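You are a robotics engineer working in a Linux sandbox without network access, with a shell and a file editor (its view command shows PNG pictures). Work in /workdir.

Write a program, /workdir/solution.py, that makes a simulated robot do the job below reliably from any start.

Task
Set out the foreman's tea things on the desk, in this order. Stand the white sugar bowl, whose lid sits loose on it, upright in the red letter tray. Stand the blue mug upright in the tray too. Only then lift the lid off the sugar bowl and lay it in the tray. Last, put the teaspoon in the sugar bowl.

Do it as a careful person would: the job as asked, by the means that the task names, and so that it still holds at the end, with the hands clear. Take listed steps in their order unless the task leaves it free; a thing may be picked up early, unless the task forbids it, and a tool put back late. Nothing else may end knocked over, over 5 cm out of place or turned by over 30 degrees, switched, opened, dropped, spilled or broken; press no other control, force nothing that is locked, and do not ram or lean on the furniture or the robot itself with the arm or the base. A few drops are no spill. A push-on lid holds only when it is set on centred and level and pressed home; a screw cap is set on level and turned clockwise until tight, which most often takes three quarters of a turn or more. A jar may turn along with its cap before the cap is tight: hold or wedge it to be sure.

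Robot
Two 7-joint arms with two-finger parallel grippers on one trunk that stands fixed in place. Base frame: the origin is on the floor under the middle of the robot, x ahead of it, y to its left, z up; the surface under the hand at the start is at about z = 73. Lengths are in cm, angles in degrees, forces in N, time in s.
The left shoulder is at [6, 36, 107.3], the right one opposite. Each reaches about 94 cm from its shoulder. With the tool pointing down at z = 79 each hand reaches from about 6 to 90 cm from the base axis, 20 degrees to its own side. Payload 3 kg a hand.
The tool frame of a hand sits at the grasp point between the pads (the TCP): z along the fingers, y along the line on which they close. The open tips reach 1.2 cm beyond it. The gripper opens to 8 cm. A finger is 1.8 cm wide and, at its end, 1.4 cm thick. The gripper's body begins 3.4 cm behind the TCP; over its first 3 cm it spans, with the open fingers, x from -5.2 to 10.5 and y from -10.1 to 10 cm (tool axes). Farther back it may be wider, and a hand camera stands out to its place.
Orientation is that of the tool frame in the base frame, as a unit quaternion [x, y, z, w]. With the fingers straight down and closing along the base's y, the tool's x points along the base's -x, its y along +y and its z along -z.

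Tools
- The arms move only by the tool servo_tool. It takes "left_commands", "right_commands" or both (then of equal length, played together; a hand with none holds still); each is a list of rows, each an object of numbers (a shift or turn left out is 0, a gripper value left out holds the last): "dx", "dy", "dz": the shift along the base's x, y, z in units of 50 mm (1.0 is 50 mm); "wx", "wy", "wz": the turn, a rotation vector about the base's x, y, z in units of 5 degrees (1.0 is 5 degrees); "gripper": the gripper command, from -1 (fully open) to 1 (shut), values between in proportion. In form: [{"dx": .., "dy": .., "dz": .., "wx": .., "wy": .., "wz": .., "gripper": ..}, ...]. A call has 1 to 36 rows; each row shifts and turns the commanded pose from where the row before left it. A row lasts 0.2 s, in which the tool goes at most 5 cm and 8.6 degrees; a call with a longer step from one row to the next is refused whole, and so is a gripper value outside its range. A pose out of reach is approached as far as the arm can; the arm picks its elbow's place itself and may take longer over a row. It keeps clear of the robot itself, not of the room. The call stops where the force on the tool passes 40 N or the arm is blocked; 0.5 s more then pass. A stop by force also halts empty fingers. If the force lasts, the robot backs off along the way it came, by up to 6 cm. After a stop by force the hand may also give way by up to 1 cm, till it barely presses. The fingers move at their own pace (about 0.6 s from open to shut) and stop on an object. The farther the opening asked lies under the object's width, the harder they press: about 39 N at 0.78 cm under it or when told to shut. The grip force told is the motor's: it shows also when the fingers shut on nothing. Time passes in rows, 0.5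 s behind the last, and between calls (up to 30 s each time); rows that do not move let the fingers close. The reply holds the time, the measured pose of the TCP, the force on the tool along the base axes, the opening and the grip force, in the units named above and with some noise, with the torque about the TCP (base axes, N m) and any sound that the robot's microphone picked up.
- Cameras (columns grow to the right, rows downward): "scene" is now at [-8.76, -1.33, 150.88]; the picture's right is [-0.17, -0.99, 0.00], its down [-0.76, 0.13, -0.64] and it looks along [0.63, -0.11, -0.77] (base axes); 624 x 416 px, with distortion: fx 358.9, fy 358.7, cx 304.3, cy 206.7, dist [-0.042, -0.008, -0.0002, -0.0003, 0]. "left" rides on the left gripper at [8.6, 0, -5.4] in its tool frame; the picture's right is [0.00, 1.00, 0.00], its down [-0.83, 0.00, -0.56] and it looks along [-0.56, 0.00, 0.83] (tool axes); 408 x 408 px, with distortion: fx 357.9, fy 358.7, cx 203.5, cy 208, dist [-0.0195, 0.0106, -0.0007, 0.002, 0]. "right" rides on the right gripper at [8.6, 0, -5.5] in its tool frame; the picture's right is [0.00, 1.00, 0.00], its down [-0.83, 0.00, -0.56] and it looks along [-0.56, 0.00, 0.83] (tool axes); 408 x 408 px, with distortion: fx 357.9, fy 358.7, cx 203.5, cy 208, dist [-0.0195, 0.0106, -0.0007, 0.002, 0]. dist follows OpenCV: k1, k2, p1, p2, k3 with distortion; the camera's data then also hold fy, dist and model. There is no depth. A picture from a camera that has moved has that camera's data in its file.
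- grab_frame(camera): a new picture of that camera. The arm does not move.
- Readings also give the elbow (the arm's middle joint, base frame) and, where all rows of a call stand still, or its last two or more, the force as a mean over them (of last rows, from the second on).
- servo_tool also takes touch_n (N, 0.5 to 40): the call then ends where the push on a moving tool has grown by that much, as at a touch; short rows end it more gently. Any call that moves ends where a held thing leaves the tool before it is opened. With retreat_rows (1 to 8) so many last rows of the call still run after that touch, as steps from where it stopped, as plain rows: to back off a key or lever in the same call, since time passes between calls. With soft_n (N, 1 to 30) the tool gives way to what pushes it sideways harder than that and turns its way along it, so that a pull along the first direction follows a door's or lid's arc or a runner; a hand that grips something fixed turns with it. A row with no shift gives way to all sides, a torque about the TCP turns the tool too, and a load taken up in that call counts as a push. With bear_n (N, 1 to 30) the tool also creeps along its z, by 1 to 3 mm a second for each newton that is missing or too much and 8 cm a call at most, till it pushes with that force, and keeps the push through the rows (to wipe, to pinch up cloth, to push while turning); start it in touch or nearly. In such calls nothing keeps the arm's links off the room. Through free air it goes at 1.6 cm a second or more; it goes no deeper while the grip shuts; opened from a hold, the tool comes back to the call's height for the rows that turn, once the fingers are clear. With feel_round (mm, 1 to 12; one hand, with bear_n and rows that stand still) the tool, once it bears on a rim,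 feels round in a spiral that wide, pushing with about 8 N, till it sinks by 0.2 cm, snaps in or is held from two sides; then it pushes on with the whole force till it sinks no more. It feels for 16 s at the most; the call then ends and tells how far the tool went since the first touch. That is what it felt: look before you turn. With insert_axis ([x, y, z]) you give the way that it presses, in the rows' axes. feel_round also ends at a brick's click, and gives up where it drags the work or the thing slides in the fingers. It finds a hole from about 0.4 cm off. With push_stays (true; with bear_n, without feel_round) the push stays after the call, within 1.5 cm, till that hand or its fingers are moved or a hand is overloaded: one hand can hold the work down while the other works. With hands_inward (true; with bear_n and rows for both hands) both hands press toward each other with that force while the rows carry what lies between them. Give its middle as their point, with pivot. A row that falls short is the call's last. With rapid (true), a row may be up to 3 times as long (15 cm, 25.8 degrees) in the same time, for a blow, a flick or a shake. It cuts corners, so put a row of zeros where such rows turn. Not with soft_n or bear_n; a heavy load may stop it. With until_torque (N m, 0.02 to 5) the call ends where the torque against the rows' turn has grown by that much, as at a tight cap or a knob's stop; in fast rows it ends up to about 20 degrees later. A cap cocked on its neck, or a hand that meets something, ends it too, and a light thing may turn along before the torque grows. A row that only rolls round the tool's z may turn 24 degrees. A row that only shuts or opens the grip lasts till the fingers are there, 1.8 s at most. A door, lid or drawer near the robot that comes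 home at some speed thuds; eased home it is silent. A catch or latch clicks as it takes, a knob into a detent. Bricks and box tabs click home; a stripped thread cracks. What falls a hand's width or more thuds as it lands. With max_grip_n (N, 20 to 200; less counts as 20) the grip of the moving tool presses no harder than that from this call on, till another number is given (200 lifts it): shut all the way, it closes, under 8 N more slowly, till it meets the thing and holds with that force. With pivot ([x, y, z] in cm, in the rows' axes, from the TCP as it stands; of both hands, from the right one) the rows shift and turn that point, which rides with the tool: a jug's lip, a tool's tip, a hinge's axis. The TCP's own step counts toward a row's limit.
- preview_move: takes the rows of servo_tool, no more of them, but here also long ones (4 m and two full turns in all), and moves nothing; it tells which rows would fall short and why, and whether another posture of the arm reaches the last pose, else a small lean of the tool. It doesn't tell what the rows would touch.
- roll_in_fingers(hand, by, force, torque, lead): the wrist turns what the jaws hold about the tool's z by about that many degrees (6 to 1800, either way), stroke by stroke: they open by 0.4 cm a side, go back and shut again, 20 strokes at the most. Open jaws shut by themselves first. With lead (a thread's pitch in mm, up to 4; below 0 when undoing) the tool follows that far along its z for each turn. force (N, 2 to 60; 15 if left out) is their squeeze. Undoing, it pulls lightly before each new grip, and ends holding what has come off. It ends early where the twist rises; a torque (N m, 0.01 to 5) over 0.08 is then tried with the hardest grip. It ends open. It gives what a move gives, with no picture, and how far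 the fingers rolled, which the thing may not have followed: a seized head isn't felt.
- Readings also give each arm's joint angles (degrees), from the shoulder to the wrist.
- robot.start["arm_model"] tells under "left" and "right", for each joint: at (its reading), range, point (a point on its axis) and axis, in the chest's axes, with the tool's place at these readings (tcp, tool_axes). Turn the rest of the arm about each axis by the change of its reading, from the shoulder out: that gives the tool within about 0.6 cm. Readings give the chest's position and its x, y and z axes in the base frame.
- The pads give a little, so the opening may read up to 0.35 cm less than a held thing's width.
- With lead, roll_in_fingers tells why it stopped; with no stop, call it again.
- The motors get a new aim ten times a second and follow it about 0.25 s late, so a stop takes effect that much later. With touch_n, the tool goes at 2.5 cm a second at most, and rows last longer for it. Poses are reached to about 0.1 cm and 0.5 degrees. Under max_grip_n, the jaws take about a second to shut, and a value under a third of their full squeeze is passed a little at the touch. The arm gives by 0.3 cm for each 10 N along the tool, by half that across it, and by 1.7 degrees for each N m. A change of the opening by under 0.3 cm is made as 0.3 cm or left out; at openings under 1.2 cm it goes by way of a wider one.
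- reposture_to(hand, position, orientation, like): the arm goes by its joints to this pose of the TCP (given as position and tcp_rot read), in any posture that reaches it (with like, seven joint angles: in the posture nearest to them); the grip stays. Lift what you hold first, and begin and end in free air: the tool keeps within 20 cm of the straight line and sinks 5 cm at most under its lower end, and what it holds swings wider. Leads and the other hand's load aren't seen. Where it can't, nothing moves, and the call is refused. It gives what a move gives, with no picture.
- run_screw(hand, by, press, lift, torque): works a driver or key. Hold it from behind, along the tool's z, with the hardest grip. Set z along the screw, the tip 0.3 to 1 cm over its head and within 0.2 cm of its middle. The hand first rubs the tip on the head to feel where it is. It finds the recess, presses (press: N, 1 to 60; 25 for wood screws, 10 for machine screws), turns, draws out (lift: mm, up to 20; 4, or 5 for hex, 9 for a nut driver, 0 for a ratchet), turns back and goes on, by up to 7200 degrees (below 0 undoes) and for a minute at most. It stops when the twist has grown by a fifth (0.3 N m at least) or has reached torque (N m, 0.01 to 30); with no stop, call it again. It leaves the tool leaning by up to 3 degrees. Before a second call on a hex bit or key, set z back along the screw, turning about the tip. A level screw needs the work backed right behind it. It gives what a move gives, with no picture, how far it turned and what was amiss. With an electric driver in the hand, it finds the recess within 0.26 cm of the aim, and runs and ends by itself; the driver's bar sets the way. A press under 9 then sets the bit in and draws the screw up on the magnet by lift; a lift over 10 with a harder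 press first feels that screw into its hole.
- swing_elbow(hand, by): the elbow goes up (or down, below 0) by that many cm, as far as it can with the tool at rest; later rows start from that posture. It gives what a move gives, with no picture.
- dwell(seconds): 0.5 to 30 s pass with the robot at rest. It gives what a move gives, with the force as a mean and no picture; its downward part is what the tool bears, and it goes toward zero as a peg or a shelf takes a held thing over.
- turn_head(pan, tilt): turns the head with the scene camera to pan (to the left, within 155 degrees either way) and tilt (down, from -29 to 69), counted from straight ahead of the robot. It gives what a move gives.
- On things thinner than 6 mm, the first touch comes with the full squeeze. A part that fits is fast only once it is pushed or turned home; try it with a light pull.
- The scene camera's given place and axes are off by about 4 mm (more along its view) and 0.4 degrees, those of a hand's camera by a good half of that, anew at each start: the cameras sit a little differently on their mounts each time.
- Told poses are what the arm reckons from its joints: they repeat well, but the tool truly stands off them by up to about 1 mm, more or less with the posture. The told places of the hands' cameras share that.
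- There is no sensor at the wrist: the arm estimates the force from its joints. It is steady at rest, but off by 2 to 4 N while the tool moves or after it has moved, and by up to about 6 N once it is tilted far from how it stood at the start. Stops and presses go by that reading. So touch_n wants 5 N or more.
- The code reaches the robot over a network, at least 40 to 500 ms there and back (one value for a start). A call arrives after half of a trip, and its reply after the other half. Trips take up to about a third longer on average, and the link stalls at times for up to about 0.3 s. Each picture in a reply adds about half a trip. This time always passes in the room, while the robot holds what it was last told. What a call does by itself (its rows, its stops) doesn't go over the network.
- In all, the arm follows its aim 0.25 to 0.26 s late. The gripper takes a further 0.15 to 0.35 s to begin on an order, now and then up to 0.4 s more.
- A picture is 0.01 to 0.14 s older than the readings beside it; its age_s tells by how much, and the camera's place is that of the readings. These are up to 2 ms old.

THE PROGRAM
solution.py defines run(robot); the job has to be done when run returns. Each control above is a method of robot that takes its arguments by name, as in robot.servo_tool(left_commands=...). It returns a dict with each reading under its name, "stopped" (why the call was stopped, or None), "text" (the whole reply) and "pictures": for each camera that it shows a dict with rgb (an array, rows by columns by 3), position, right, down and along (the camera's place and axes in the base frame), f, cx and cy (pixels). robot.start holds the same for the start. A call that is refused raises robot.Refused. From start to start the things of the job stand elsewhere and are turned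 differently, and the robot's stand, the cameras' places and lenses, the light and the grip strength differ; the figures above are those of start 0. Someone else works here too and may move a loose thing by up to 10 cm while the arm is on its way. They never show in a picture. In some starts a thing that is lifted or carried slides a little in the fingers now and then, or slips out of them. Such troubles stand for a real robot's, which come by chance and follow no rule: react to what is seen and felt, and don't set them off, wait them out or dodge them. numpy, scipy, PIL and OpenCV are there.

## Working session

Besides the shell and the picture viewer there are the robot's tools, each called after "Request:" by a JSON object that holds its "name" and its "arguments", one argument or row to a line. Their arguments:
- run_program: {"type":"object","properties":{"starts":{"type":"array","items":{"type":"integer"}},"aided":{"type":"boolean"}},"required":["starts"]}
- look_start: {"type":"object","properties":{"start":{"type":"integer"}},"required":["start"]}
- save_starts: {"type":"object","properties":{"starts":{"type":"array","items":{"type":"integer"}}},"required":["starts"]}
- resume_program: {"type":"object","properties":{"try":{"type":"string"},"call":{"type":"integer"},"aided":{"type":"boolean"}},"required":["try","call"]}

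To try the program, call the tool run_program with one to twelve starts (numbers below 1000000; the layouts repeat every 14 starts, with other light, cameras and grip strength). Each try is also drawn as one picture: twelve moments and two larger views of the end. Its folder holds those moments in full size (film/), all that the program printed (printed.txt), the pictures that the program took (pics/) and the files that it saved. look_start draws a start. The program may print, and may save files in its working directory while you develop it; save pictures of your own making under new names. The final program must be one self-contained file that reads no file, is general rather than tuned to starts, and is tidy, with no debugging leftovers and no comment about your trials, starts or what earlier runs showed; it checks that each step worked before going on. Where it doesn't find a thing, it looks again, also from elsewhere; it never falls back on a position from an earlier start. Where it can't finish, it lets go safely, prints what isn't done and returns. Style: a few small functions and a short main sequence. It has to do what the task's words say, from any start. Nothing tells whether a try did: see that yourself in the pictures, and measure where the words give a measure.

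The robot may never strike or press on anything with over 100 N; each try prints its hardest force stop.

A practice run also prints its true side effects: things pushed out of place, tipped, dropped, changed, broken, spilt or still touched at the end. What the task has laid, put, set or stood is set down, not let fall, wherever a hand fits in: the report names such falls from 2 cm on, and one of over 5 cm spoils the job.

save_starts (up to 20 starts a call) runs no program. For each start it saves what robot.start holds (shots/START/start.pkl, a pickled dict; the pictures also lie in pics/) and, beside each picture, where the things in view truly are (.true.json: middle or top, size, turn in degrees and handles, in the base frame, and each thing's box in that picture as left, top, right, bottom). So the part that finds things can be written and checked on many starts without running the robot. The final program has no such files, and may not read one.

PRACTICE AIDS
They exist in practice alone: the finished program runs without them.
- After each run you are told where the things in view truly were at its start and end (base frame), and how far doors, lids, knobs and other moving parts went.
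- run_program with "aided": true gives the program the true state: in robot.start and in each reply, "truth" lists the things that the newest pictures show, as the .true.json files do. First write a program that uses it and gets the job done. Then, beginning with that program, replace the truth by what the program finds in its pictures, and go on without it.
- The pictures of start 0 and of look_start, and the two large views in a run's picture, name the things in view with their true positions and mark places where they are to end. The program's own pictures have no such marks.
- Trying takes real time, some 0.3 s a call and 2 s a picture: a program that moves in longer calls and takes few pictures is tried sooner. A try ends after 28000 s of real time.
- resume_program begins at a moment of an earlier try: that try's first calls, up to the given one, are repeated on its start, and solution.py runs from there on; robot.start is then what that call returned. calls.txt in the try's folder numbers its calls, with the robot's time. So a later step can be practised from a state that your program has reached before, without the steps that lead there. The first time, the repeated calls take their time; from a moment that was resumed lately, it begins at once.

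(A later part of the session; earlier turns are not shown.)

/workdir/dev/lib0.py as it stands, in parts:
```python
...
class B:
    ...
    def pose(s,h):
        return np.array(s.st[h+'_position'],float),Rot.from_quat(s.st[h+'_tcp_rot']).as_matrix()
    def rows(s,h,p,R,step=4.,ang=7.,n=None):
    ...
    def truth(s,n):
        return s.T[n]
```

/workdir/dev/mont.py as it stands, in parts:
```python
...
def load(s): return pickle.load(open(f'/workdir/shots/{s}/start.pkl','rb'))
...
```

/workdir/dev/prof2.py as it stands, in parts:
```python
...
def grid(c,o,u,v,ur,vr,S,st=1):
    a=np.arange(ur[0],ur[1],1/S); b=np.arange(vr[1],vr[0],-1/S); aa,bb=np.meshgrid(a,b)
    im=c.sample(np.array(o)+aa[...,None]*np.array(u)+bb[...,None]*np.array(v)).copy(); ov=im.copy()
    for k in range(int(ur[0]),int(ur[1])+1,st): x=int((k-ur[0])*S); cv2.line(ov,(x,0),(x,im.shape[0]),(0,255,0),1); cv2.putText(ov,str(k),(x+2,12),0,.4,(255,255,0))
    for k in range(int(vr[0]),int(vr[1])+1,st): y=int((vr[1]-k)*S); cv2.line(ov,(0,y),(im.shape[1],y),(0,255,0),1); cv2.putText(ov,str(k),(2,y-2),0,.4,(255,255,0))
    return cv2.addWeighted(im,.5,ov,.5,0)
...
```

View /workdir/dev/v.png

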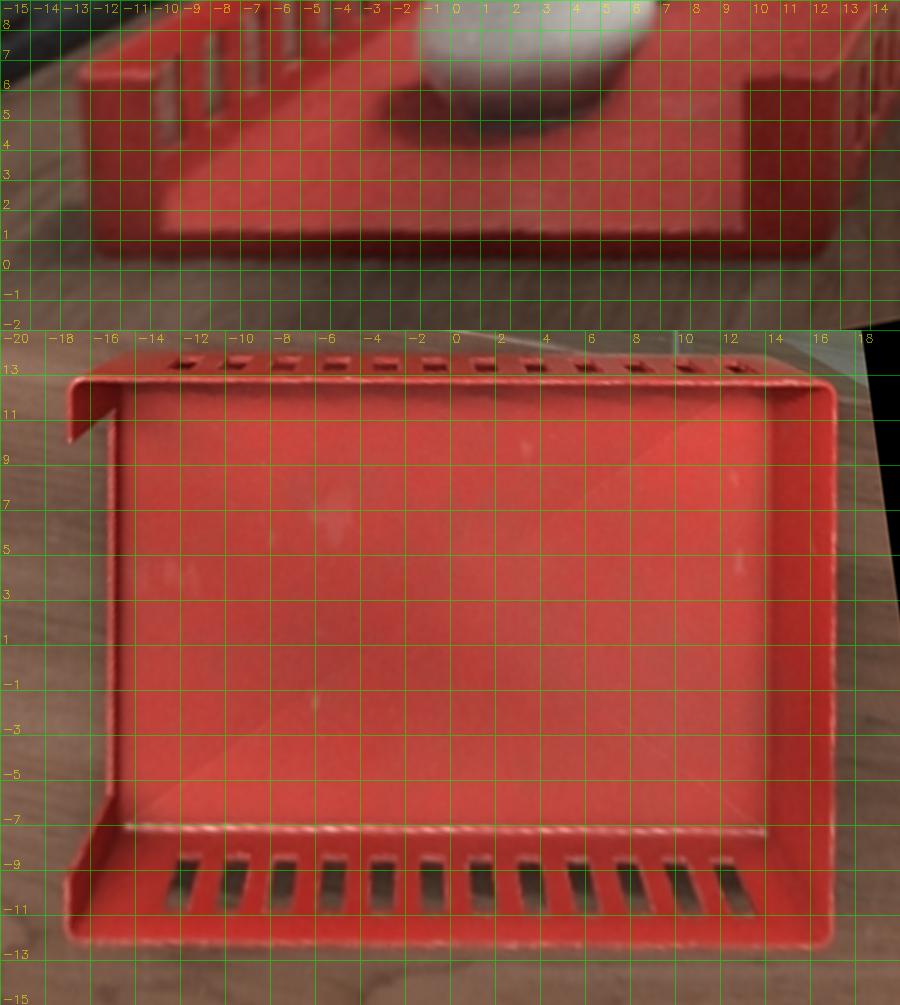

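```bash
cd /workdir; mkdir -p src; cat > src/a_shapes.py <<'E'
"""Sets out the tea things: sugar bowl and mug into the tray, lid off, teaspoon in.

The things are found by fitting their known shapes to the colours in the pictures. Each
move is planned over a height map of the desk, and is checked by touch and by a new look.
Lengths are in cm and angles in degrees. A hand's pose is [x, y, z, yaw, tilt, roll]: at
zero angles the fingers point down and the camera is on the robot's side; a positive tilt
swings the fingers away from the camera's side.
"""
from dataclasses import dataclass, replace
from itertools import product

import cv2
import numpy as np
from scipy.spatial.transform import Rotation

HANDS = ("left", "right")
DESK = 73.0
TRAY_FLOOR = DESK + 0.4
TRAY_HALF = np.array([12.0, 16.5])
LID_SEAT = 5.8


# ---------------------------------------------------------------- shapes

def rings(*profile, count=32):
    """Points of a round body, from (radius, height) pairs."""
    a = np.linspace(0, 2 * np.pi, count, endpoint=False)
    return np.vstack([np.c_[r * np.cos(a), r * np.sin(a), np.full(count, z)] for r, z in profile])


def block(xs, ys, zs):
    return np.array(list(product(xs, ys, zs)), float)


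def strip(*path):
    """Pieces of a bent strip in the xz plane, from (x, z, half width, half thickness)."""
    cuts = [block((x - t, x + t), (-w, w), (z - t, z + t)) for x, z, w, t in path]
    return [np.vstack(pair) for pair in zip(cuts, cuts[1:])]


def painted(colour, *parts):
    return [(colour, part) for part in parts]


BOWL = rings((2.9, 0), (3.6, 1), (4.25, 2), (4.45, 3.2), (4.35, 4), (3.88, 5.7), (3.9, 6.5))
LID = [rings((3.3, 0), (3.9, 0.7), (3.9, 0.9), (3, 1.3), (1, 1.8)),
       rings((0.5, 1.8), (0.97, 2.9), (0.85, 3.6))]
MUG_HANDLE = strip((4, 8.1, .6, .4), (6, 8.1, .6, .4), (7.3, 6.4, .6, .4), (7.1, 4.4, .6, .4),
                   (5.8, 2.9, .6, .4), (4, 2.3, .6, .4))
SPOON_HANDLE = strip((-6.9, .15, .35, .08), (-5.5, .15, .48, .08), (-2, .7, .33, .08),
                     (1.6, 1.25, .22, .08), (2.7, 1.1, .35, .08))
SPOON_SCOOP = rings((1, 0.95), (0.6, 0.2)) * (2.3, 1.45, 1) + (4.7, 0, 0)
TRAY_WALLS = [block((-12.6, -12.1), (-17, 17), (0, 6.5)), block((12.1, 12.6), (-17, 17), (0, 6.5)),
              block((-12.6, 12.6), (16.6, 17.1), (0, 6.5)), block((-12.6, 12.6), (-17, -16.5), (0, 1.3)),
              block((-12.6, -9.9), (-17.1, -16.6), (0, 6.5)), block((9.9, 12.6), (-17.1, -16.6), (0, 6.5))]

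# Each shape is a list of convex parts with their colours, in the order of painting.
SHAPES = {
    "tray": painted("red", block((-12.2, 12.2), (-16.7, 16.7), (0, 0.4)), *TRAY_WALLS),
    "mug": painted("blue", rings((3.8, 0), (3.9, 0.4), (3.9, 9.5)), *MUG_HANDLE)
    + painted("white", rings((3.8, 9.5))),
    "lidded bowl": painted("white", BOWL, *[part + (0, 0, LID_SEAT) for part in LID]),
    "bowl": painted("white", BOWL),
    "lid": painted("white", *LID),
    "spoon": painted("metal", SPOON_SCOOP, *SPOON_HANDLE),
}


def turned(points, yaw):
    """Points turned about the vertical; both arguments may be arrays."""
    c, s = np.cos(np.radians(yaw)), np.sin(np.radians(yaw))
    x, y, z = np.moveaxis(np.asarray(points, float), -1, 0)
    return np.stack(np.broadcast_arrays(c * x - s * y, s * x + c * y, z), -1)


@dataclass(frozen=True)
class Thing:
    """A shape at a place (the middle of its foot); pitch lowers its +x end."""
    shape: str
    place: np.ndarray
    yaw: float = 0.0
    pitch: float = 0.0

    def parts(self):
        turn = Rotation.from_euler("ZY", (self.yaw, self.pitch), degrees=True).as_matrix()
        return [(colour, part @ turn.T + self.place) for colour, part in SHAPES[self.shape]]

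    def points(self):
        return np.vstack([part for _, part in self.parts()])

    def shifted(self, dx, dy, dyaw=0.0):
        return replace(self, place=self.place + (dx, dy, 0), yaw=self.yaw + dyaw)


def in_tray(tray, points):
    local = turned(points - tray.place, -tray.yaw)
    return np.all(np.abs(local[..., :2]) < TRAY_HALF + 0.6, axis=-1)


E
cat > src/b_vision.py <<'E'
# ---------------------------------------------------------------- seeing

CELL = 0.25
GRID_CORNER = np.array([15.0, -90.0])
GRID = np.stack(np.meshgrid(np.arange(15, 125, CELL), np.arange(-90, 100, CELL), [0.0],
                            indexing="ij"), -1)[:, :, 0]
ON_DESK = (GRID[..., 0] > 48) & (GRID[..., 0] < 104)


def fill(image, corners, value):
    hull = cv2.convexHull(np.clip(corners * 16, -1e5, 1e5).round().astype(np.int32))
    cv2.fillConvexPoly(image, hull, value, cv2.LINE_8, 4)


def disc(radius):
    size = 2 * int(round(radius)) + 1
    return cv2.getStructuringElement(cv2.MORPH_ELLIPSE, (size, size))


def ramp(value, middle, width):
    return np.clip((value - middle) / width, -1, 1)


class View:
    """A picture with its camera, and for each colour a map from -1 (not it) to 1 (it)."""

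    def __init__(self, picture, sideways=0.0):
        self.rgb = np.asarray(picture["rgb"], np.uint8)
        self.axes = Rotation.from_matrix([picture[k] for k in ("right", "down", "along")]).as_matrix()
        self.eye = np.array(picture["position"], float) + sideways * self.axes[0]
        self.focal = np.array([picture["f"], picture.get("fy", picture["f"])], float)
        self.centre = np.array([picture["cx"], picture["cy"]], float)
        self.dist = np.array(picture.get("dist", np.zeros(5)), float)
        self.clear = np.ones(self.rgb.shape[:2], np.uint8)
        self.colours = self.sort_colours()

    def project(self, points):
        q = (points - self.eye) @ self.axes.T
        x, y = np.moveaxis(np.clip(q[..., :2] / np.maximum(q[..., 2:], 0.5), -1.6, 1.6), -1, 0)
        k1, k2, p1, p2, k3 = self.dist
        r2 = np.minimum(x * x + y * y, 1.6)
        gain = 1 + r2 * (k1 + r2 * (k2 + r2 * k3))
        return np.stack([x * gain + 2 * p1 * x * y + p2 * (r2 + 2 * x * x),
                         y * gain + p1 * (r2 + 2 * y * y) + 2 * p2 * x * y], -1) * self.focal + self.centre

    def flatten(self, image, height):
        """The image as it lies on the level plane at that height, on the desk's grid."""
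        pixels = self.project(GRID + (0, 0, height)).astype(np.float32)
        return cv2.remap(np.float32(image), pixels, None, cv2.INTER_LINEAR)

    def sort_colours(self):
        smooth = cv2.GaussianBlur(self.rgb, (0, 0), 0.8)
        redness, blueness, light = self.tones(smooth)
        wood = (redness > 0.17) & (redness < 0.52) & (blueness < -0.03)
        ground = wood | (redness > 0.62)
        pale = light - 2.5 * np.minimum(redness, 0.45) - 2 * np.maximum(blueness, 0)
        level = np.median(pale[ground]) if ground.any() else np.median(pale)
        white = ramp(pale, level + 0.6, 0.2)
        red, blue = ramp(redness, 0.62, 0.12), ramp(blueness, 0.2, 0.1)
        window = min(2 * int(4 * self.focal[0] / (self.eye[2] - DESK)) + 1, 201)
        around_redness, _, around_light = self.tones(cv2.medianBlur(smooth, window))
        odd = np.maximum(around_redness - redness, 0) / 0.12 + np.abs(light - around_light) / 0.6
        foreign = ~ground | (white > 0)
        return {"wood": np.float32(wood & (white < 0)),
                "red": np.where(foreign, np.maximum(red, 0), red),
                "blue": blue, "white": white, "metal": ramp(odd, 0.9, 0.6)}

    @staticmethod
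    def tones(rgb):
        r, g, b = np.moveaxis(np.log(rgb + np.float32(4)), -1, 0)
        return r - g, b - g, g

    def outline(self, thing):
        """For each of the thing's colours, the pixels where it shows that colour."""
        masks = {}
        for colour, part in thing.parts():
            corners = self.project(part)
            masks.setdefault(colour, np.zeros_like(self.clear))
            for name, mask in masks.items():
                fill(mask, corners, int(name == colour))
        return masks

    def cover(self, thing):
        return np.max(list(self.outline(thing).values()), axis=0)

    def hide(self, thing):
        self.clear &= 1 - cv2.dilate(self.cover(thing), disc(3))

    def score(self, thing):
        masks = [(colour, mask & self.clear) for colour, mask in self.outline(thing).items()]
        return sum(cv2.mean(self.colours[c], mask)[0] * cv2.countNonZero(mask) for c, mask in masks)

    def quality(self, thing):
        """Near 1 where the thing is in sight, has its colours and stands out from the ground."""
        whole = sum(cv2.contourArea(cv2.convexHull(np.float32(self.project(part))))
                    for _, part in thing.parts()[:1])
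        masks, cover = self.outline(thing), self.cover(thing)
        shown = np.count_nonzero(cover & self.clear)
        if shown < 0.7 * whole or shown == 0:
            return 0.0
        scale = self.focal[0] / np.linalg.norm(thing.place - self.eye)
        rim = cv2.dilate(cover, disc(1.5 * scale + 2)) - cv2.dilate(cover, disc(0.4 * scale + 1))
        colour = next(iter(masks))
        spill = cv2.mean(np.maximum(self.colours[colour], 0), rim & self.clear)[0]
        match = min(cv2.mean(self.colours[c], mask & self.clear)[0] for c, mask in masks.items())
        return (match + 1) / 2 - spill


def refine(view, thing, step=1.0):
    """Shifts and turns the thing until it explains the picture best."""
    spin = {"tray": 3.0, "mug": 15.0, "spoon": 8.0}.get(thing.shape)
    moves = [(1, 0, 0), (-1, 0, 0), (0, 1, 0), (0, -1, 0)]
    if spin:
        moves += [(0, 0, spin), (0, 0, -spin)]
        moves += [(*turned((0, side, 0), thing.yaw)[:2], way * spin) for side in (-.5, .5) for way in (-1, 1)]
    best = view.score(thing)
    while step > 0.02:
        trials = [thing.shifted(*np.multiply(move, step)) for move in moves]
        scores = [view.score(trial) for trial in trials]
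        if max(scores) > best:
            best, thing = max(scores), trials[int(np.argmax(scores))]
        else:
            step /= 2
    return thing


def guesses(view, shape, count):
    """Places and turns where the shape's footprint matches its colour and the ground round it doesn't."""
    colour = SHAPES[shape][0][0]
    height = {"tray": 3, "mug": 3, "lidded bowl": 5, "bowl": 5}.get(shape, 0.9)
    flat = view.flatten((view.colours[colour] + 1) / 2 * view.clear, DESK + height)
    reach = int(np.abs(Thing(shape, np.zeros(3)).points()[:, :2]).max() * 1.3 / CELL) + 8
    yaws = {"spoon": range(0, 360, 6), "tray": range(0, 180, 10)}.get(shape, [0])
    best, best_yaw = np.full(flat.shape, -1.0), np.zeros(flat.shape)
    for yaw in yaws:
        foot = np.zeros((2 * reach + 1,) * 2, np.uint8)
        for _, part in Thing(shape, np.zeros(3), yaw).parts()[:1 if shape == "mug" else None]:
            fill(foot, part[:, 1::-1] / CELL + reach, 1)
        rim = cv2.dilate(foot, disc(7)) - cv2.dilate(foot, disc(2))
        match = cv2.filter2D(flat, -1, foot / foot.sum() - rim / rim.sum(), borderType=cv2.BORDER_CONSTANT)
        best_yaw[match > best] = yaw
        best = np.maximum(best, match)
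    best[~ON_DESK] = -1
    for _ in range(count):
        cell = np.unravel_index(np.argmax(best), best.shape)
        if best[cell] > 0.15:
            yield Thing(shape, GRID[cell] + (0, 0, DESK), best_yaw[cell])
        best[np.linalg.norm(GRID - GRID[cell], axis=-1) < 6] = -1


def detect(view, shape, tray=None):
    """The best fit of the shape in the view, and its quality."""
    found = [(None, 0.0)]
    for thing in guesses(view, shape, 1 if shape == "tray" else 3):
        if tray and shape != "tray" and in_tray(tray, thing.place):
            thing = replace(thing, place=np.r_[thing.place[:2], TRAY_FLOOR])
        turns = {"tray": (0, 180), "spoon": (0, 180)}.get(shape, (0,))
        thing = max((refine(view, thing.shifted(0, 0, turn)) for turn in turns), key=view.score)
        if shape == "mug":
            thing = refine(view, max((thing.shifted(0, 0, turn) for turn in range(0, 360, 15)), key=view.score))
        found.append((thing, view.quality(thing)))
    return max(found, key=lambda pair: pair[1])


E
cat > dev/tv.py <<'E'
import sys,pickle,time,numpy as np,cv2
exec(open('/workdir/src/a_shapes.py').read()+open('/workdir/src/b_vision.py').read())
def true_thing(T,shape):
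    n={'tray':'letter tray','mug':'mug','lidded bowl':'sugar bowl','bowl':'sugar bowl','lid':'sugar bowl lid','spoon':'teaspoon'}[shape]
    t=T[n]; p=np.r_[t['centre'][:2],t['foot_top_z'][0]]
    if shape=='mug': p=p-turned((1.9,0,0),t['yaw'])
    return Thing(shape,p,t['yaw'])
if __name__=='__main__':
  for s in map(int,sys.argv[1:]):
    T=pickle.load(open(f'/workdir/runs/006_start{s}/truth.pkl','rb'))
    for n in ('scene','l0','l1','r0','r1'):
        v=View(list(pickle.load(open(f'/workdir/runs/006_start{s}/g_{n}.pkl','rb'))['pictures'].values())[0])
        if n!='scene': v.clear[300:,:70]=0; v.clear[300:,-70:]=0
        t0=time.time(); line=f'{s:2d} {n:5s}'
        for shape in ('tray','mug','lidded bowl','spoon'):
            th,q=detect(v,shape); tt=true_thing(T,shape)
            if th is None: line+=' |'+' '*24; continue
            e=th.place-tt.place; dy=(th.yaw-tt.yaw+180)%360-180 if shape!='lidded bowl' else 0
            line+=f' | {q:4.2f} '+(f'{e[0]:5.1f}{e[1]:5.1f}{dy:5.0f}   ' if np.linalg.norm(e)<3 else '   WRONG          ')
            if q>.6 and shape!='tray': v.hide(th)
        print(line,f'{time.time()-t0:.1f}s')
E
python3 dev/tv.py 0 1 2 3 4 5 6 7 8 9 10 11
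```

```text
 0 scene | 0.60    WRONG           | 0.85  -0.1  0.2   15    | 0.96   0.3  0.3    0    | 0.79  -0.4  0.0   -0    3.2s
 0 l0    | 0.50    WRONG           | 0.89  -0.1 -0.1   -3    | 0.54    WRONG           | 0.92   0.1  0.0   -0    2.7s
 0 l1    | 0.50    WRONG           | 0.85  -0.1 -0.0    2    | 0.99   0.2 -0.2    0    | 0.94   0.1 -0.1    0    2.3s
 0 r0    |                         |                         | 0.96  -0.1  0.1    0    | 0.82    WRONG           2.4s
 0 r1    | 0.96   0.1 -0.1    1    |                         | 0.38    WRONG           | 0.86    WRONG           2.1s
 1 scene | 0.96   2.0 -0.8    0    | 0.87   2.0 -0.1 -111    | 0.96   2.4 -0.0    0    | 0.84    WRONG           2.7s
 1 l0    |                         | 0.86   0.1 -0.1    5    | 0.60    WRONG           | 0.92  -0.0 -0.1    0    2.6s
 1 l1    |                         |                         | 0.98   0.1  0.0    0    | 0.91  -0.2 -0.1    1    2.3s
 1 r0    | 0.96   0.5 -0.4    0    |                         | 0.96   0.2 -0.2    0    | 0.94    WRONG           2.0s
 1 r1    | 0.95   0.5 -0.2    0    |                         | 0.49    WRONG           | 0.75    WRONG           2.0s
 2 scene | 0.98   0.4  0.4    0    | 0.87   0.6  0.7  -57    | 0.95   0.7  0.8    0    | 0.83    WRONG           3.3s
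 2 l0    |                         | 0.89  -0.1 -0.2   -5    | 0.60    WRONG           | 0.88  -0.4 -0.1    1    2.7s
 2 l1    | 0.50    WRONG           | 0.93  -0.2 -0.0   -3    | 0.99   0.0 -0.1    0    | 0.66    WRONG           2.7s
 2 r0    | 0.97   0.0 -0.4   -0    |                         | 0.97   0.1  0.2    0    | 0.86    WRONG           2.0s
 2 r1    | 0.96   0.2 -0.1    0    |                         | 0.48    WRONG           | 0.80    WRONG           1.9s
 3 scene | 0.98   1.0  0.1   -0    | 0.81   0.7  1.1  166    | 0.98   1.4  0.6    0    | 0.75    WRONG           2.9s
 3 l0    | 0.50    WRONG           | 0.74   0.3 -0.1   -1    | 0.52    WRONG           | 0.95   0.4 -0.5    0    2.6s
 3 l1    | 0.50    WRONG           | 0.85   0.4 -0.0    5    | 1.00   0.7 -0.4    0    | 0.91   0.3 -0.2    0    2.4s
 3 r0    | 0.97  -0.0 -0.2   -1    |                         | 0.94  -0.2 -0.1    0    | 0.77    WRONG           2.0s
 3 r1    | 0.96   0.0 -0.1   -0    |                         | 0.46    WRONG           | 0.74    WRONG           1.9s
 4 scene | 0.97   0.7  0.1   -1    | 0.89   0.8  0.9  101    | 0.95   1.1  0.7    0    | 0.83    WRONG           2.6s
 4 l0    |                         | 0.81  -1.1  0.4 -163    | 0.75    WRONG           | 0.70    WRONG           2.6s
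 4 l1    |                         | 0.85  -0.6  0.1   82    | 0.97  -0.4  0.0    0    | 0.83    WRONG           2.3s
 4 r0    | 0.97   0.5 -0.5   -0    |                         | 0.97  -0.2 -0.0    0    | 0.82    WRONG           2.2s
 4 r1    | 0.96   0.2 -0.0   -0    |                         | 0.41    WRONG           | 0.86    WRONG           2.2s
 5 scene | 0.97  -0.1 -0.2    0    | 0.82  -0.4  0.1    2    | 0.94   0.2  0.0    0    | 0.87    WRONG           2.6s
 5 l0    |                         | 0.54    WRONG           | 0.50    WRONG           | 0.80    WRONG           2.7s
 5 l1    |                         | 0.83  -0.1 -0.2    1    | 0.96  -0.1 -0.2    0    | 0.86  -0.6 -0.2    0    2.5s
 5 r0    | 0.97   0.3 -0.1    0    | 0.90   0.0  0.1   -4    | 0.90   0.2  0.3    0    | 0.90  -0.2 -0.2    0    2.1s
 5 r1    | 0.96   0.3  0.1    1    |                         | 0.46    WRONG           | 0.87    WRONG           2.0s
 6 scene | 0.98   0.1 -0.6    0    | 0.89  -0.2 -0.3 -158    | 0.94   0.1 -0.2    0    | 0.84    WRONG           2.6s
 6 l0    |                         | 0.86   0.3  0.3   -1    | 0.71    WRONG           | 0.85    WRONG           2.7s
 6 l1    |                         | 0.89   0.3  0.1    4    | 0.99   0.4  0.2    0    | 0.86   0.2  0.1    0    2.2s
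 6 r0    | 0.94  -0.5  0.2   -0    |                         | 0.96   0.1  0.3    0    | 0.85    WRONG           2.1s
 6 r1    | 0.95  -0.4  0.3   -1    |                         | 0.54    WRONG           | 0.82    WRONG           2.1s
 7 scene | 0.66    WRONG           | 0.87   1.5 -0.0   71    | 0.96   1.9 -0.5    0    | 0.71    WRONG           2.6s
 7 l0    |                         | 0.87   0.0  0.1  151    | 0.61    WRONG           | 0.95    WRONG           2.5s
 7 l1    |                         | 0.80  -0.1 -0.3    3    | 0.95   0.1 -0.3    0    | 0.91    WRONG           2.4s
 7 r0    | 0.51   0.5 -0.1 -110    |                         | 0.95   0.4  0.7    0    | 0.80    WRONG           2.1s
 7 r1    | 0.95   0.1  0.1    1    |                         | 0.50    WRONG           | 0.84    WRONG           2.1s
 8 scene | 0.63    WRONG           | 0.87   0.7  0.5  154    | 0.96   1.5  0.5    0    | 0.73    WRONG           2.7s
 8 l0    |                         | 0.77   0.0  0.2   -5    | 0.63    WRONG           | 0.87  -0.2  0.0    0    2.6s
 8 l1    |                         |                         | 0.99   0.1  0.1    0    | 0.86  -0.1 -0.1   -0    2.2s
 8 r0    | 0.98   0.2 -0.1    0    |                         | 0.97  -0.2  0.1    0    | 0.72    WRONG           2.1s
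 8 r1    | 0.97  -0.0 -0.3    0    |                         | 0.46    WRONG           | 0.86    WRONG           1.9s
 9 scene | 0.98  -0.1 -0.1    1    | 0.84  -0.3  0.3   94    | 0.96   0.2  0.2    0    | 0.84    WRONG           2.6s
 9 l0    |                         | 0.90   0.2  0.0    4    | 0.71    WRONG           | 0.91    WRONG           3.3s
 9 l1    |                         | 0.80   0.1 -0.0    4    | 0.97   0.3 -0.1    0    | 0.86  -0.0 -0.4   -0    3.0s
 9 r0    | 0.97   0.7 -0.3    0    |                         | 0.95   0.0  0.0    0    | 0.86    WRONG           2.6s
 9 r1    | 0.96  -0.6  0.1   -0    |                         | 0.59    WRONG           | 0.84    WRONG           2.6s
10 scene | 0.97   1.3 -0.2   -0    | 0.90   2.0  0.6  -52    | 0.97   1.7  0.5    0    | 0.79    WRONG           3.3s
10 l0    |                         | 0.85   0.6 -0.4   -5    | 0.76    WRONG           | 0.83    WRONG           3.7s
10 l1    | 0.50    WRONG           | 0.87   0.3 -0.1   -5    | 0.99   0.5 -0.2    0    | 0.81   0.0 -0.1    0    3.0s
10 r0    | 0.81    WRONG           |                         | 0.98   0.1  0.5    0    | 0.80    WRONG           2.1s
10 r1    | 0.97   0.3  0.3   -1    |                         | 0.55    WRONG           | 0.75    WRONG           1.9s
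11 scene | 0.97   1.1  0.3   -0    | 0.89   0.7  1.2   34    | 0.97   0.8  0.9    0    | 0.70    WRONG           2.5s
11 l0    | 0.50    WRONG           | 0.54    WRONG           | 0.57    WRONG           | 0.89  -0.1  0.6    0    2.9s
11 l1    | 0.50    WRONG           | 0.87  -0.3  0.3    2    | 0.96  -0.1  0.3    0    | 0.89  -0.0  0.2    0    2.7s
11 r0    | 0.90    WRONG           | 0.87   0.0 -0.1    4    | 0.98   0.2 -0.2    0    | 0.70    WRONG           2.4s
11 r1    | 0.97   0.2 -0.3   -0    |                         | 0.48    WRONG           | 0.83    WRONG           2.0s
```

```bash
cd /workdir; ls; ls dev src runs | head -100; cat src/a_shapes.py; cat src/b_vision.py
```

```text
dev
pics
runs
shots
solution.py
src
start0
dev:
cam.py
cs.py
gv.py
lib0.py
m0.png
m12.png
m4.png
m8.png
mont.py
prof.py
prof2.py
sv.py
tr.py
tv.py
v.png

runs:
002_start2
003_start0
004_start0
005_start0
005_start1
005_start12
005_start14
005_start15
005_start17
005_start20
005_start21
005_start3
005_start6
005_start7
005_start8
006_start0
006_start1
006_start10
006_start11
006_start2
006_start3
006_start4
006_start5
006_start6
006_start7
006_start8
006_start9

src:
a_shapes.py
b_vision.py
"""Sets out the tea things: sugar bowl and mug into the tray, lid off, teaspoon in.

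The things are found by fitting their known shapes to the colours in the pictures. Each
move is planned over a height map of the desk, and is checked by touch and by a new look.
Lengths are in cm and angles in degrees. A hand's pose is [x, y, z, yaw, tilt, roll]: at
zero angles the fingers point down and the camera is on the robot's side; a positive tilt
swings the fingers away from the camera's side.
"""
from dataclasses import dataclass, replace
from itertools import product

import cv2
import numpy as np
from scipy.spatial.transform import Rotation

HANDS = ("left", "right")
DESK = 73.0
TRAY_FLOOR = DESK + 0.4
TRAY_HALF = np.array([12.0, 16.5])
LID_SEAT = 5.8


# ---------------------------------------------------------------- shapes

def rings(*profile, count=32):
    """Points of a round body, from (radius, height) pairs."""
    a = np.linspace(0, 2 * np.pi, count, endpoint=False)
    return np.vstack([np.c_[r * np.cos(a), r * np.sin(a), np.full(count, z)] for r, z in profile])


def block(xs, ys, zs):
    return np.array(list(product(xs, ys, zs)), float)


def strip(*path):
    """Pieces of a bent strip in the xz plane, from (x, z, half width, half thickness)."""
    cuts = [block((x - t, x + t), (-w, w), (z - t, z + t)) for x, z, w, t in path]
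    return [np.vstack(pair) for pair in zip(cuts, cuts[1:])]


def painted(colour, *parts):
    return [(colour, part) for part in parts]


BOWL = rings((2.9, 0), (3.6, 1), (4.25, 2), (4.45, 3.2), (4.35, 4), (3.88, 5.7), (3.9, 6.5))
LID = [rings((3.3, 0), (3.9, 0.7), (3.9, 0.9), (3, 1.3), (1, 1.8)),
       rings((0.5, 1.8), (0.97, 2.9), (0.85, 3.6))]
MUG_HANDLE = strip((4, 8.1, .6, .4), (6, 8.1, .6, .4), (7.3, 6.4, .6, .4), (7.1, 4.4, .6, .4),
                   (5.8, 2.9, .6, .4), (4, 2.3, .6, .4))
SPOON_HANDLE = strip((-6.9, .15, .35, .08), (-5.5, .15, .48, .08), (-2, .7, .33, .08),
                     (1.6, 1.25, .22, .08), (2.7, 1.1, .35, .08))
SPOON_SCOOP = rings((1, 0.95), (0.6, 0.2)) * (2.3, 1.45, 1) + (4.7, 0, 0)
TRAY_WALLS = [block((-12.6, -12.1), (-17, 17), (0, 6.5)), block((12.1, 12.6), (-17, 17), (0, 6.5)),
              block((-12.6, 12.6), (16.6, 17.1), (0, 6.5)), block((-12.6, 12.6), (-17, -16.5), (0, 1.3)),
              block((-12.6, -9.9), (-17.1, -16.6), (0, 6.5)), block((9.9, 12.6), (-17.1, -16.6), (0, 6.5))]

# Each shape is a list of convex parts with their colours, in the order of painting.
SHAPES = {
    "tray": painted("red", block((-12.2, 12.2), (-16.7, 16.7), (0, 0.4)), *TRAY_WALLS),
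    "mug": painted("blue", rings((3.8, 0), (3.9, 0.4), (3.9, 9.5)), *MUG_HANDLE)
    + painted("white", rings((3.8, 9.5))),
    "lidded bowl": painted("white", BOWL, *[part + (0, 0, LID_SEAT) for part in LID]),
    "bowl": painted("white", BOWL),
    "lid": painted("white", *LID),
    "spoon": painted("metal", SPOON_SCOOP, *SPOON_HANDLE),
}


def turned(points, yaw):
    """Points turned about the vertical; both arguments may be arrays."""
    c, s = np.cos(np.radians(yaw)), np.sin(np.radians(yaw))
    x, y, z = np.moveaxis(np.asarray(points, float), -1, 0)
    return np.stack(np.broadcast_arrays(c * x - s * y, s * x + c * y, z), -1)


@dataclass(frozen=True)
class Thing:
    """A shape at a place (the middle of its foot); pitch lowers its +x end."""
    shape: str
    place: np.ndarray
    yaw: float = 0.0
    pitch: float = 0.0

    def parts(self):
        turn = Rotation.from_euler("ZY", (self.yaw, self.pitch), degrees=True).as_matrix()
        return [(colour, part @ turn.T + self.place) for colour, part in SHAPES[self.shape]]

    def points(self):
        return np.vstack([part for _, part in self.parts()])

    def shifted(self, dx, dy, dyaw=0.0):
        return replace(self, place=self.place + (dx, dy, 0), yaw=self.yaw + dyaw)


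def in_tray(tray, points):
    local = turned(points - tray.place, -tray.yaw)
    return np.all(np.abs(local[..., :2]) < TRAY_HALF + 0.6, axis=-1)


# ---------------------------------------------------------------- seeing

CELL = 0.25
GRID_CORNER = np.array([15.0, -90.0])
GRID = np.stack(np.meshgrid(np.arange(15, 125, CELL), np.arange(-90, 100, CELL), [0.0],
                            indexing="ij"), -1)[:, :, 0]
ON_DESK = (GRID[..., 0] > 48) & (GRID[..., 0] < 104)


def fill(image, corners, value):
    hull = cv2.convexHull(np.clip(corners * 16, -1e5, 1e5).round().astype(np.int32))
    cv2.fillConvexPoly(image, hull, value, cv2.LINE_8, 4)


def disc(radius):
    size = 2 * int(round(radius)) + 1
    return cv2.getStructuringElement(cv2.MORPH_ELLIPSE, (size, size))


def ramp(value, middle, width):
    return np.clip((value - middle) / width, -1, 1)


class View:
    """A picture with its camera, and for each colour a map from -1 (not it) to 1 (it)."""

    def __init__(self, picture, sideways=0.0):
        self.rgb = np.asarray(picture["rgb"], np.uint8)
        self.axes = Rotation.from_matrix([picture[k] for k in ("right", "down", "along")]).as_matrix()
        self.eye = np.array(picture["position"], float) + sideways * self.axes[0]
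        self.focal = np.array([picture["f"], picture.get("fy", picture["f"])], float)
        self.centre = np.array([picture["cx"], picture["cy"]], float)
        self.dist = np.array(picture.get("dist", np.zeros(5)), float)
        self.clear = np.ones(self.rgb.shape[:2], np.uint8)
        self.colours = self.sort_colours()

    def project(self, points):
        q = (points - self.eye) @ self.axes.T
        x, y = np.moveaxis(np.clip(q[..., :2] / np.maximum(q[..., 2:], 0.5), -1.6, 1.6), -1, 0)
        k1, k2, p1, p2, k3 = self.dist
        r2 = np.minimum(x * x + y * y, 1.6)
        gain = 1 + r2 * (k1 + r2 * (k2 + r2 * k3))
        return np.stack([x * gain + 2 * p1 * x * y + p2 * (r2 + 2 * x * x),
                         y * gain + p1 * (r2 + 2 * y * y) + 2 * p2 * x * y], -1) * self.focal + self.centre

    def flatten(self, image, height):
        """The image as it lies on the level plane at that height, on the desk's grid."""
        pixels = self.project(GRID + (0, 0, height)).astype(np.float32)
        return cv2.remap(np.float32(image), pixels, None, cv2.INTER_LINEAR)

    def sort_colours(self):
        smooth = cv2.GaussianBlur(self.rgb, (0, 0), 0.8)
        redness, blueness, light = self.tones(smooth)
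        wood = (redness > 0.17) & (redness < 0.52) & (blueness < -0.03)
        ground = wood | (redness > 0.62)
        pale = light - 2.5 * np.minimum(redness, 0.45) - 2 * np.maximum(blueness, 0)
        level = np.median(pale[ground]) if ground.any() else np.median(pale)
        white = ramp(pale, level + 0.6, 0.2)
        red, blue = ramp(redness, 0.62, 0.12), ramp(blueness, 0.2, 0.1)
        window = min(2 * int(4 * self.focal[0] / (self.eye[2] - DESK)) + 1, 201)
        around_redness, _, around_light = self.tones(cv2.medianBlur(smooth, window))
        odd = np.maximum(around_redness - redness, 0) / 0.12 + np.abs(light - around_light) / 0.6
        foreign = ~ground | (white > 0)
        return {"wood": np.float32(wood & (white < 0)),
                "red": np.where(foreign, np.maximum(red, 0), red),
                "blue": blue, "white": white, "metal": ramp(odd, 0.9, 0.6)}

    @staticmethod
    def tones(rgb):
        r, g, b = np.moveaxis(np.log(rgb + np.float32(4)), -1, 0)
        return r - g, b - g, g

    def outline(self, thing):
        """For each of the thing's colours, the pixels where it shows that colour."""
        masks = {}
        for colour, part in thing.parts():
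            corners = self.project(part)
            masks.setdefault(colour, np.zeros_like(self.clear))
            for name, mask in masks.items():
                fill(mask, corners, int(name == colour))
        return masks

    def cover(self, thing):
        return np.max(list(self.outline(thing).values()), axis=0)

    def hide(self, thing):
        self.clear &= 1 - cv2.dilate(self.cover(thing), disc(3))

    def score(self, thing):
        masks = [(colour, mask & self.clear) for colour, mask in self.outline(thing).items()]
        return sum(cv2.mean(self.colours[c], mask)[0] * cv2.countNonZero(mask) for c, mask in masks)

    def quality(self, thing):
        """Near 1 where the thing is in sight, has its colours and stands out from the ground."""
        whole = sum(cv2.contourArea(cv2.convexHull(np.float32(self.project(part))))
                    for _, part in thing.parts()[:1])
        masks, cover = self.outline(thing), self.cover(thing)
        shown = np.count_nonzero(cover & self.clear)
        if shown < 0.7 * whole or shown == 0:
            return 0.0
        scale = self.focal[0] / np.linalg.norm(thing.place - self.eye)
        rim = cv2.dilate(cover, disc(1.5 * scale + 2)) - cv2.dilate(cover, disc(0.4 * scale + 1))
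        colour = next(iter(masks))
        spill = cv2.mean(np.maximum(self.colours[colour], 0), rim & self.clear)[0]
        match = min(cv2.mean(self.colours[c], mask & self.clear)[0] for c, mask in masks.items())
        return (match + 1) / 2 - spill


def refine(view, thing, step=1.0):
    """Shifts and turns the thing until it explains the picture best."""
    spin = {"tray": 3.0, "mug": 15.0, "spoon": 8.0}.get(thing.shape)
    moves = [(1, 0, 0), (-1, 0, 0), (0, 1, 0), (0, -1, 0)]
    if spin:
        moves += [(0, 0, spin), (0, 0, -spin)]
        moves += [(*turned((0, side, 0), thing.yaw)[:2], way * spin) for side in (-.5, .5) for way in (-1, 1)]
    best = view.score(thing)
    while step > 0.02:
        trials = [thing.shifted(*np.multiply(move, step)) for move in moves]
        scores = [view.score(trial) for trial in trials]
        if max(scores) > best:
            best, thing = max(scores), trials[int(np.argmax(scores))]
        else:
            step /= 2
    return thing


def guesses(view, shape, count):
    """Places and turns where the shape's footprint matches its colour and the ground round it doesn't."""
    colour = SHAPES[shape][0][0]
    height = {"tray": 3, "mug": 3, "lidded bowl": 5, "bowl": 5}.get(shape, 0.9)
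    flat = view.flatten((view.colours[colour] + 1) / 2 * view.clear, DESK + height)
    reach = int(np.abs(Thing(shape, np.zeros(3)).points()[:, :2]).max() * 1.3 / CELL) + 8
    yaws = {"spoon": range(0, 360, 6), "tray": range(0, 180, 10)}.get(shape, [0])
    best, best_yaw = np.full(flat.shape, -1.0), np.zeros(flat.shape)
    for yaw in yaws:
        foot = np.zeros((2 * reach + 1,) * 2, np.uint8)
        for _, part in Thing(shape, np.zeros(3), yaw).parts()[:1 if shape == "mug" else None]:
            fill(foot, part[:, 1::-1] / CELL + reach, 1)
        rim = cv2.dilate(foot, disc(7)) - cv2.dilate(foot, disc(2))
        match = cv2.filter2D(flat, -1, foot / foot.sum() - rim / rim.sum(), borderType=cv2.BORDER_CONSTANT)
        best_yaw[match > best] = yaw
        best = np.maximum(best, match)
    best[~ON_DESK] = -1
    for _ in range(count):
        cell = np.unravel_index(np.argmax(best), best.shape)
        if best[cell] > 0.15:
            yield Thing(shape, GRID[cell] + (0, 0, DESK), best_yaw[cell])
        best[np.linalg.norm(GRID - GRID[cell], axis=-1) < 6] = -1


def detect(view, shape, tray=None):
    """The best fit of the shape in the view, and its quality."""
    found = [(None, 0.0)]
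    for thing in guesses(view, shape, 1 if shape == "tray" else 3):
        if tray and shape != "tray" and in_tray(tray, thing.place):
            thing = replace(thing, place=np.r_[thing.place[:2], TRAY_FLOOR])
        turns = {"tray": (0, 180), "spoon": (0, 180)}.get(shape, (0,))
        thing = max((refine(view, thing.shifted(0, 0, turn)) for turn in turns), key=view.score)
        if shape == "mug":
            thing = refine(view, max((thing.shifted(0, 0, turn) for turn in range(0, 360, 15)), key=view.score))
        found.append((thing, view.quality(thing)))
    return max(found, key=lambda pair: pair[1])
```

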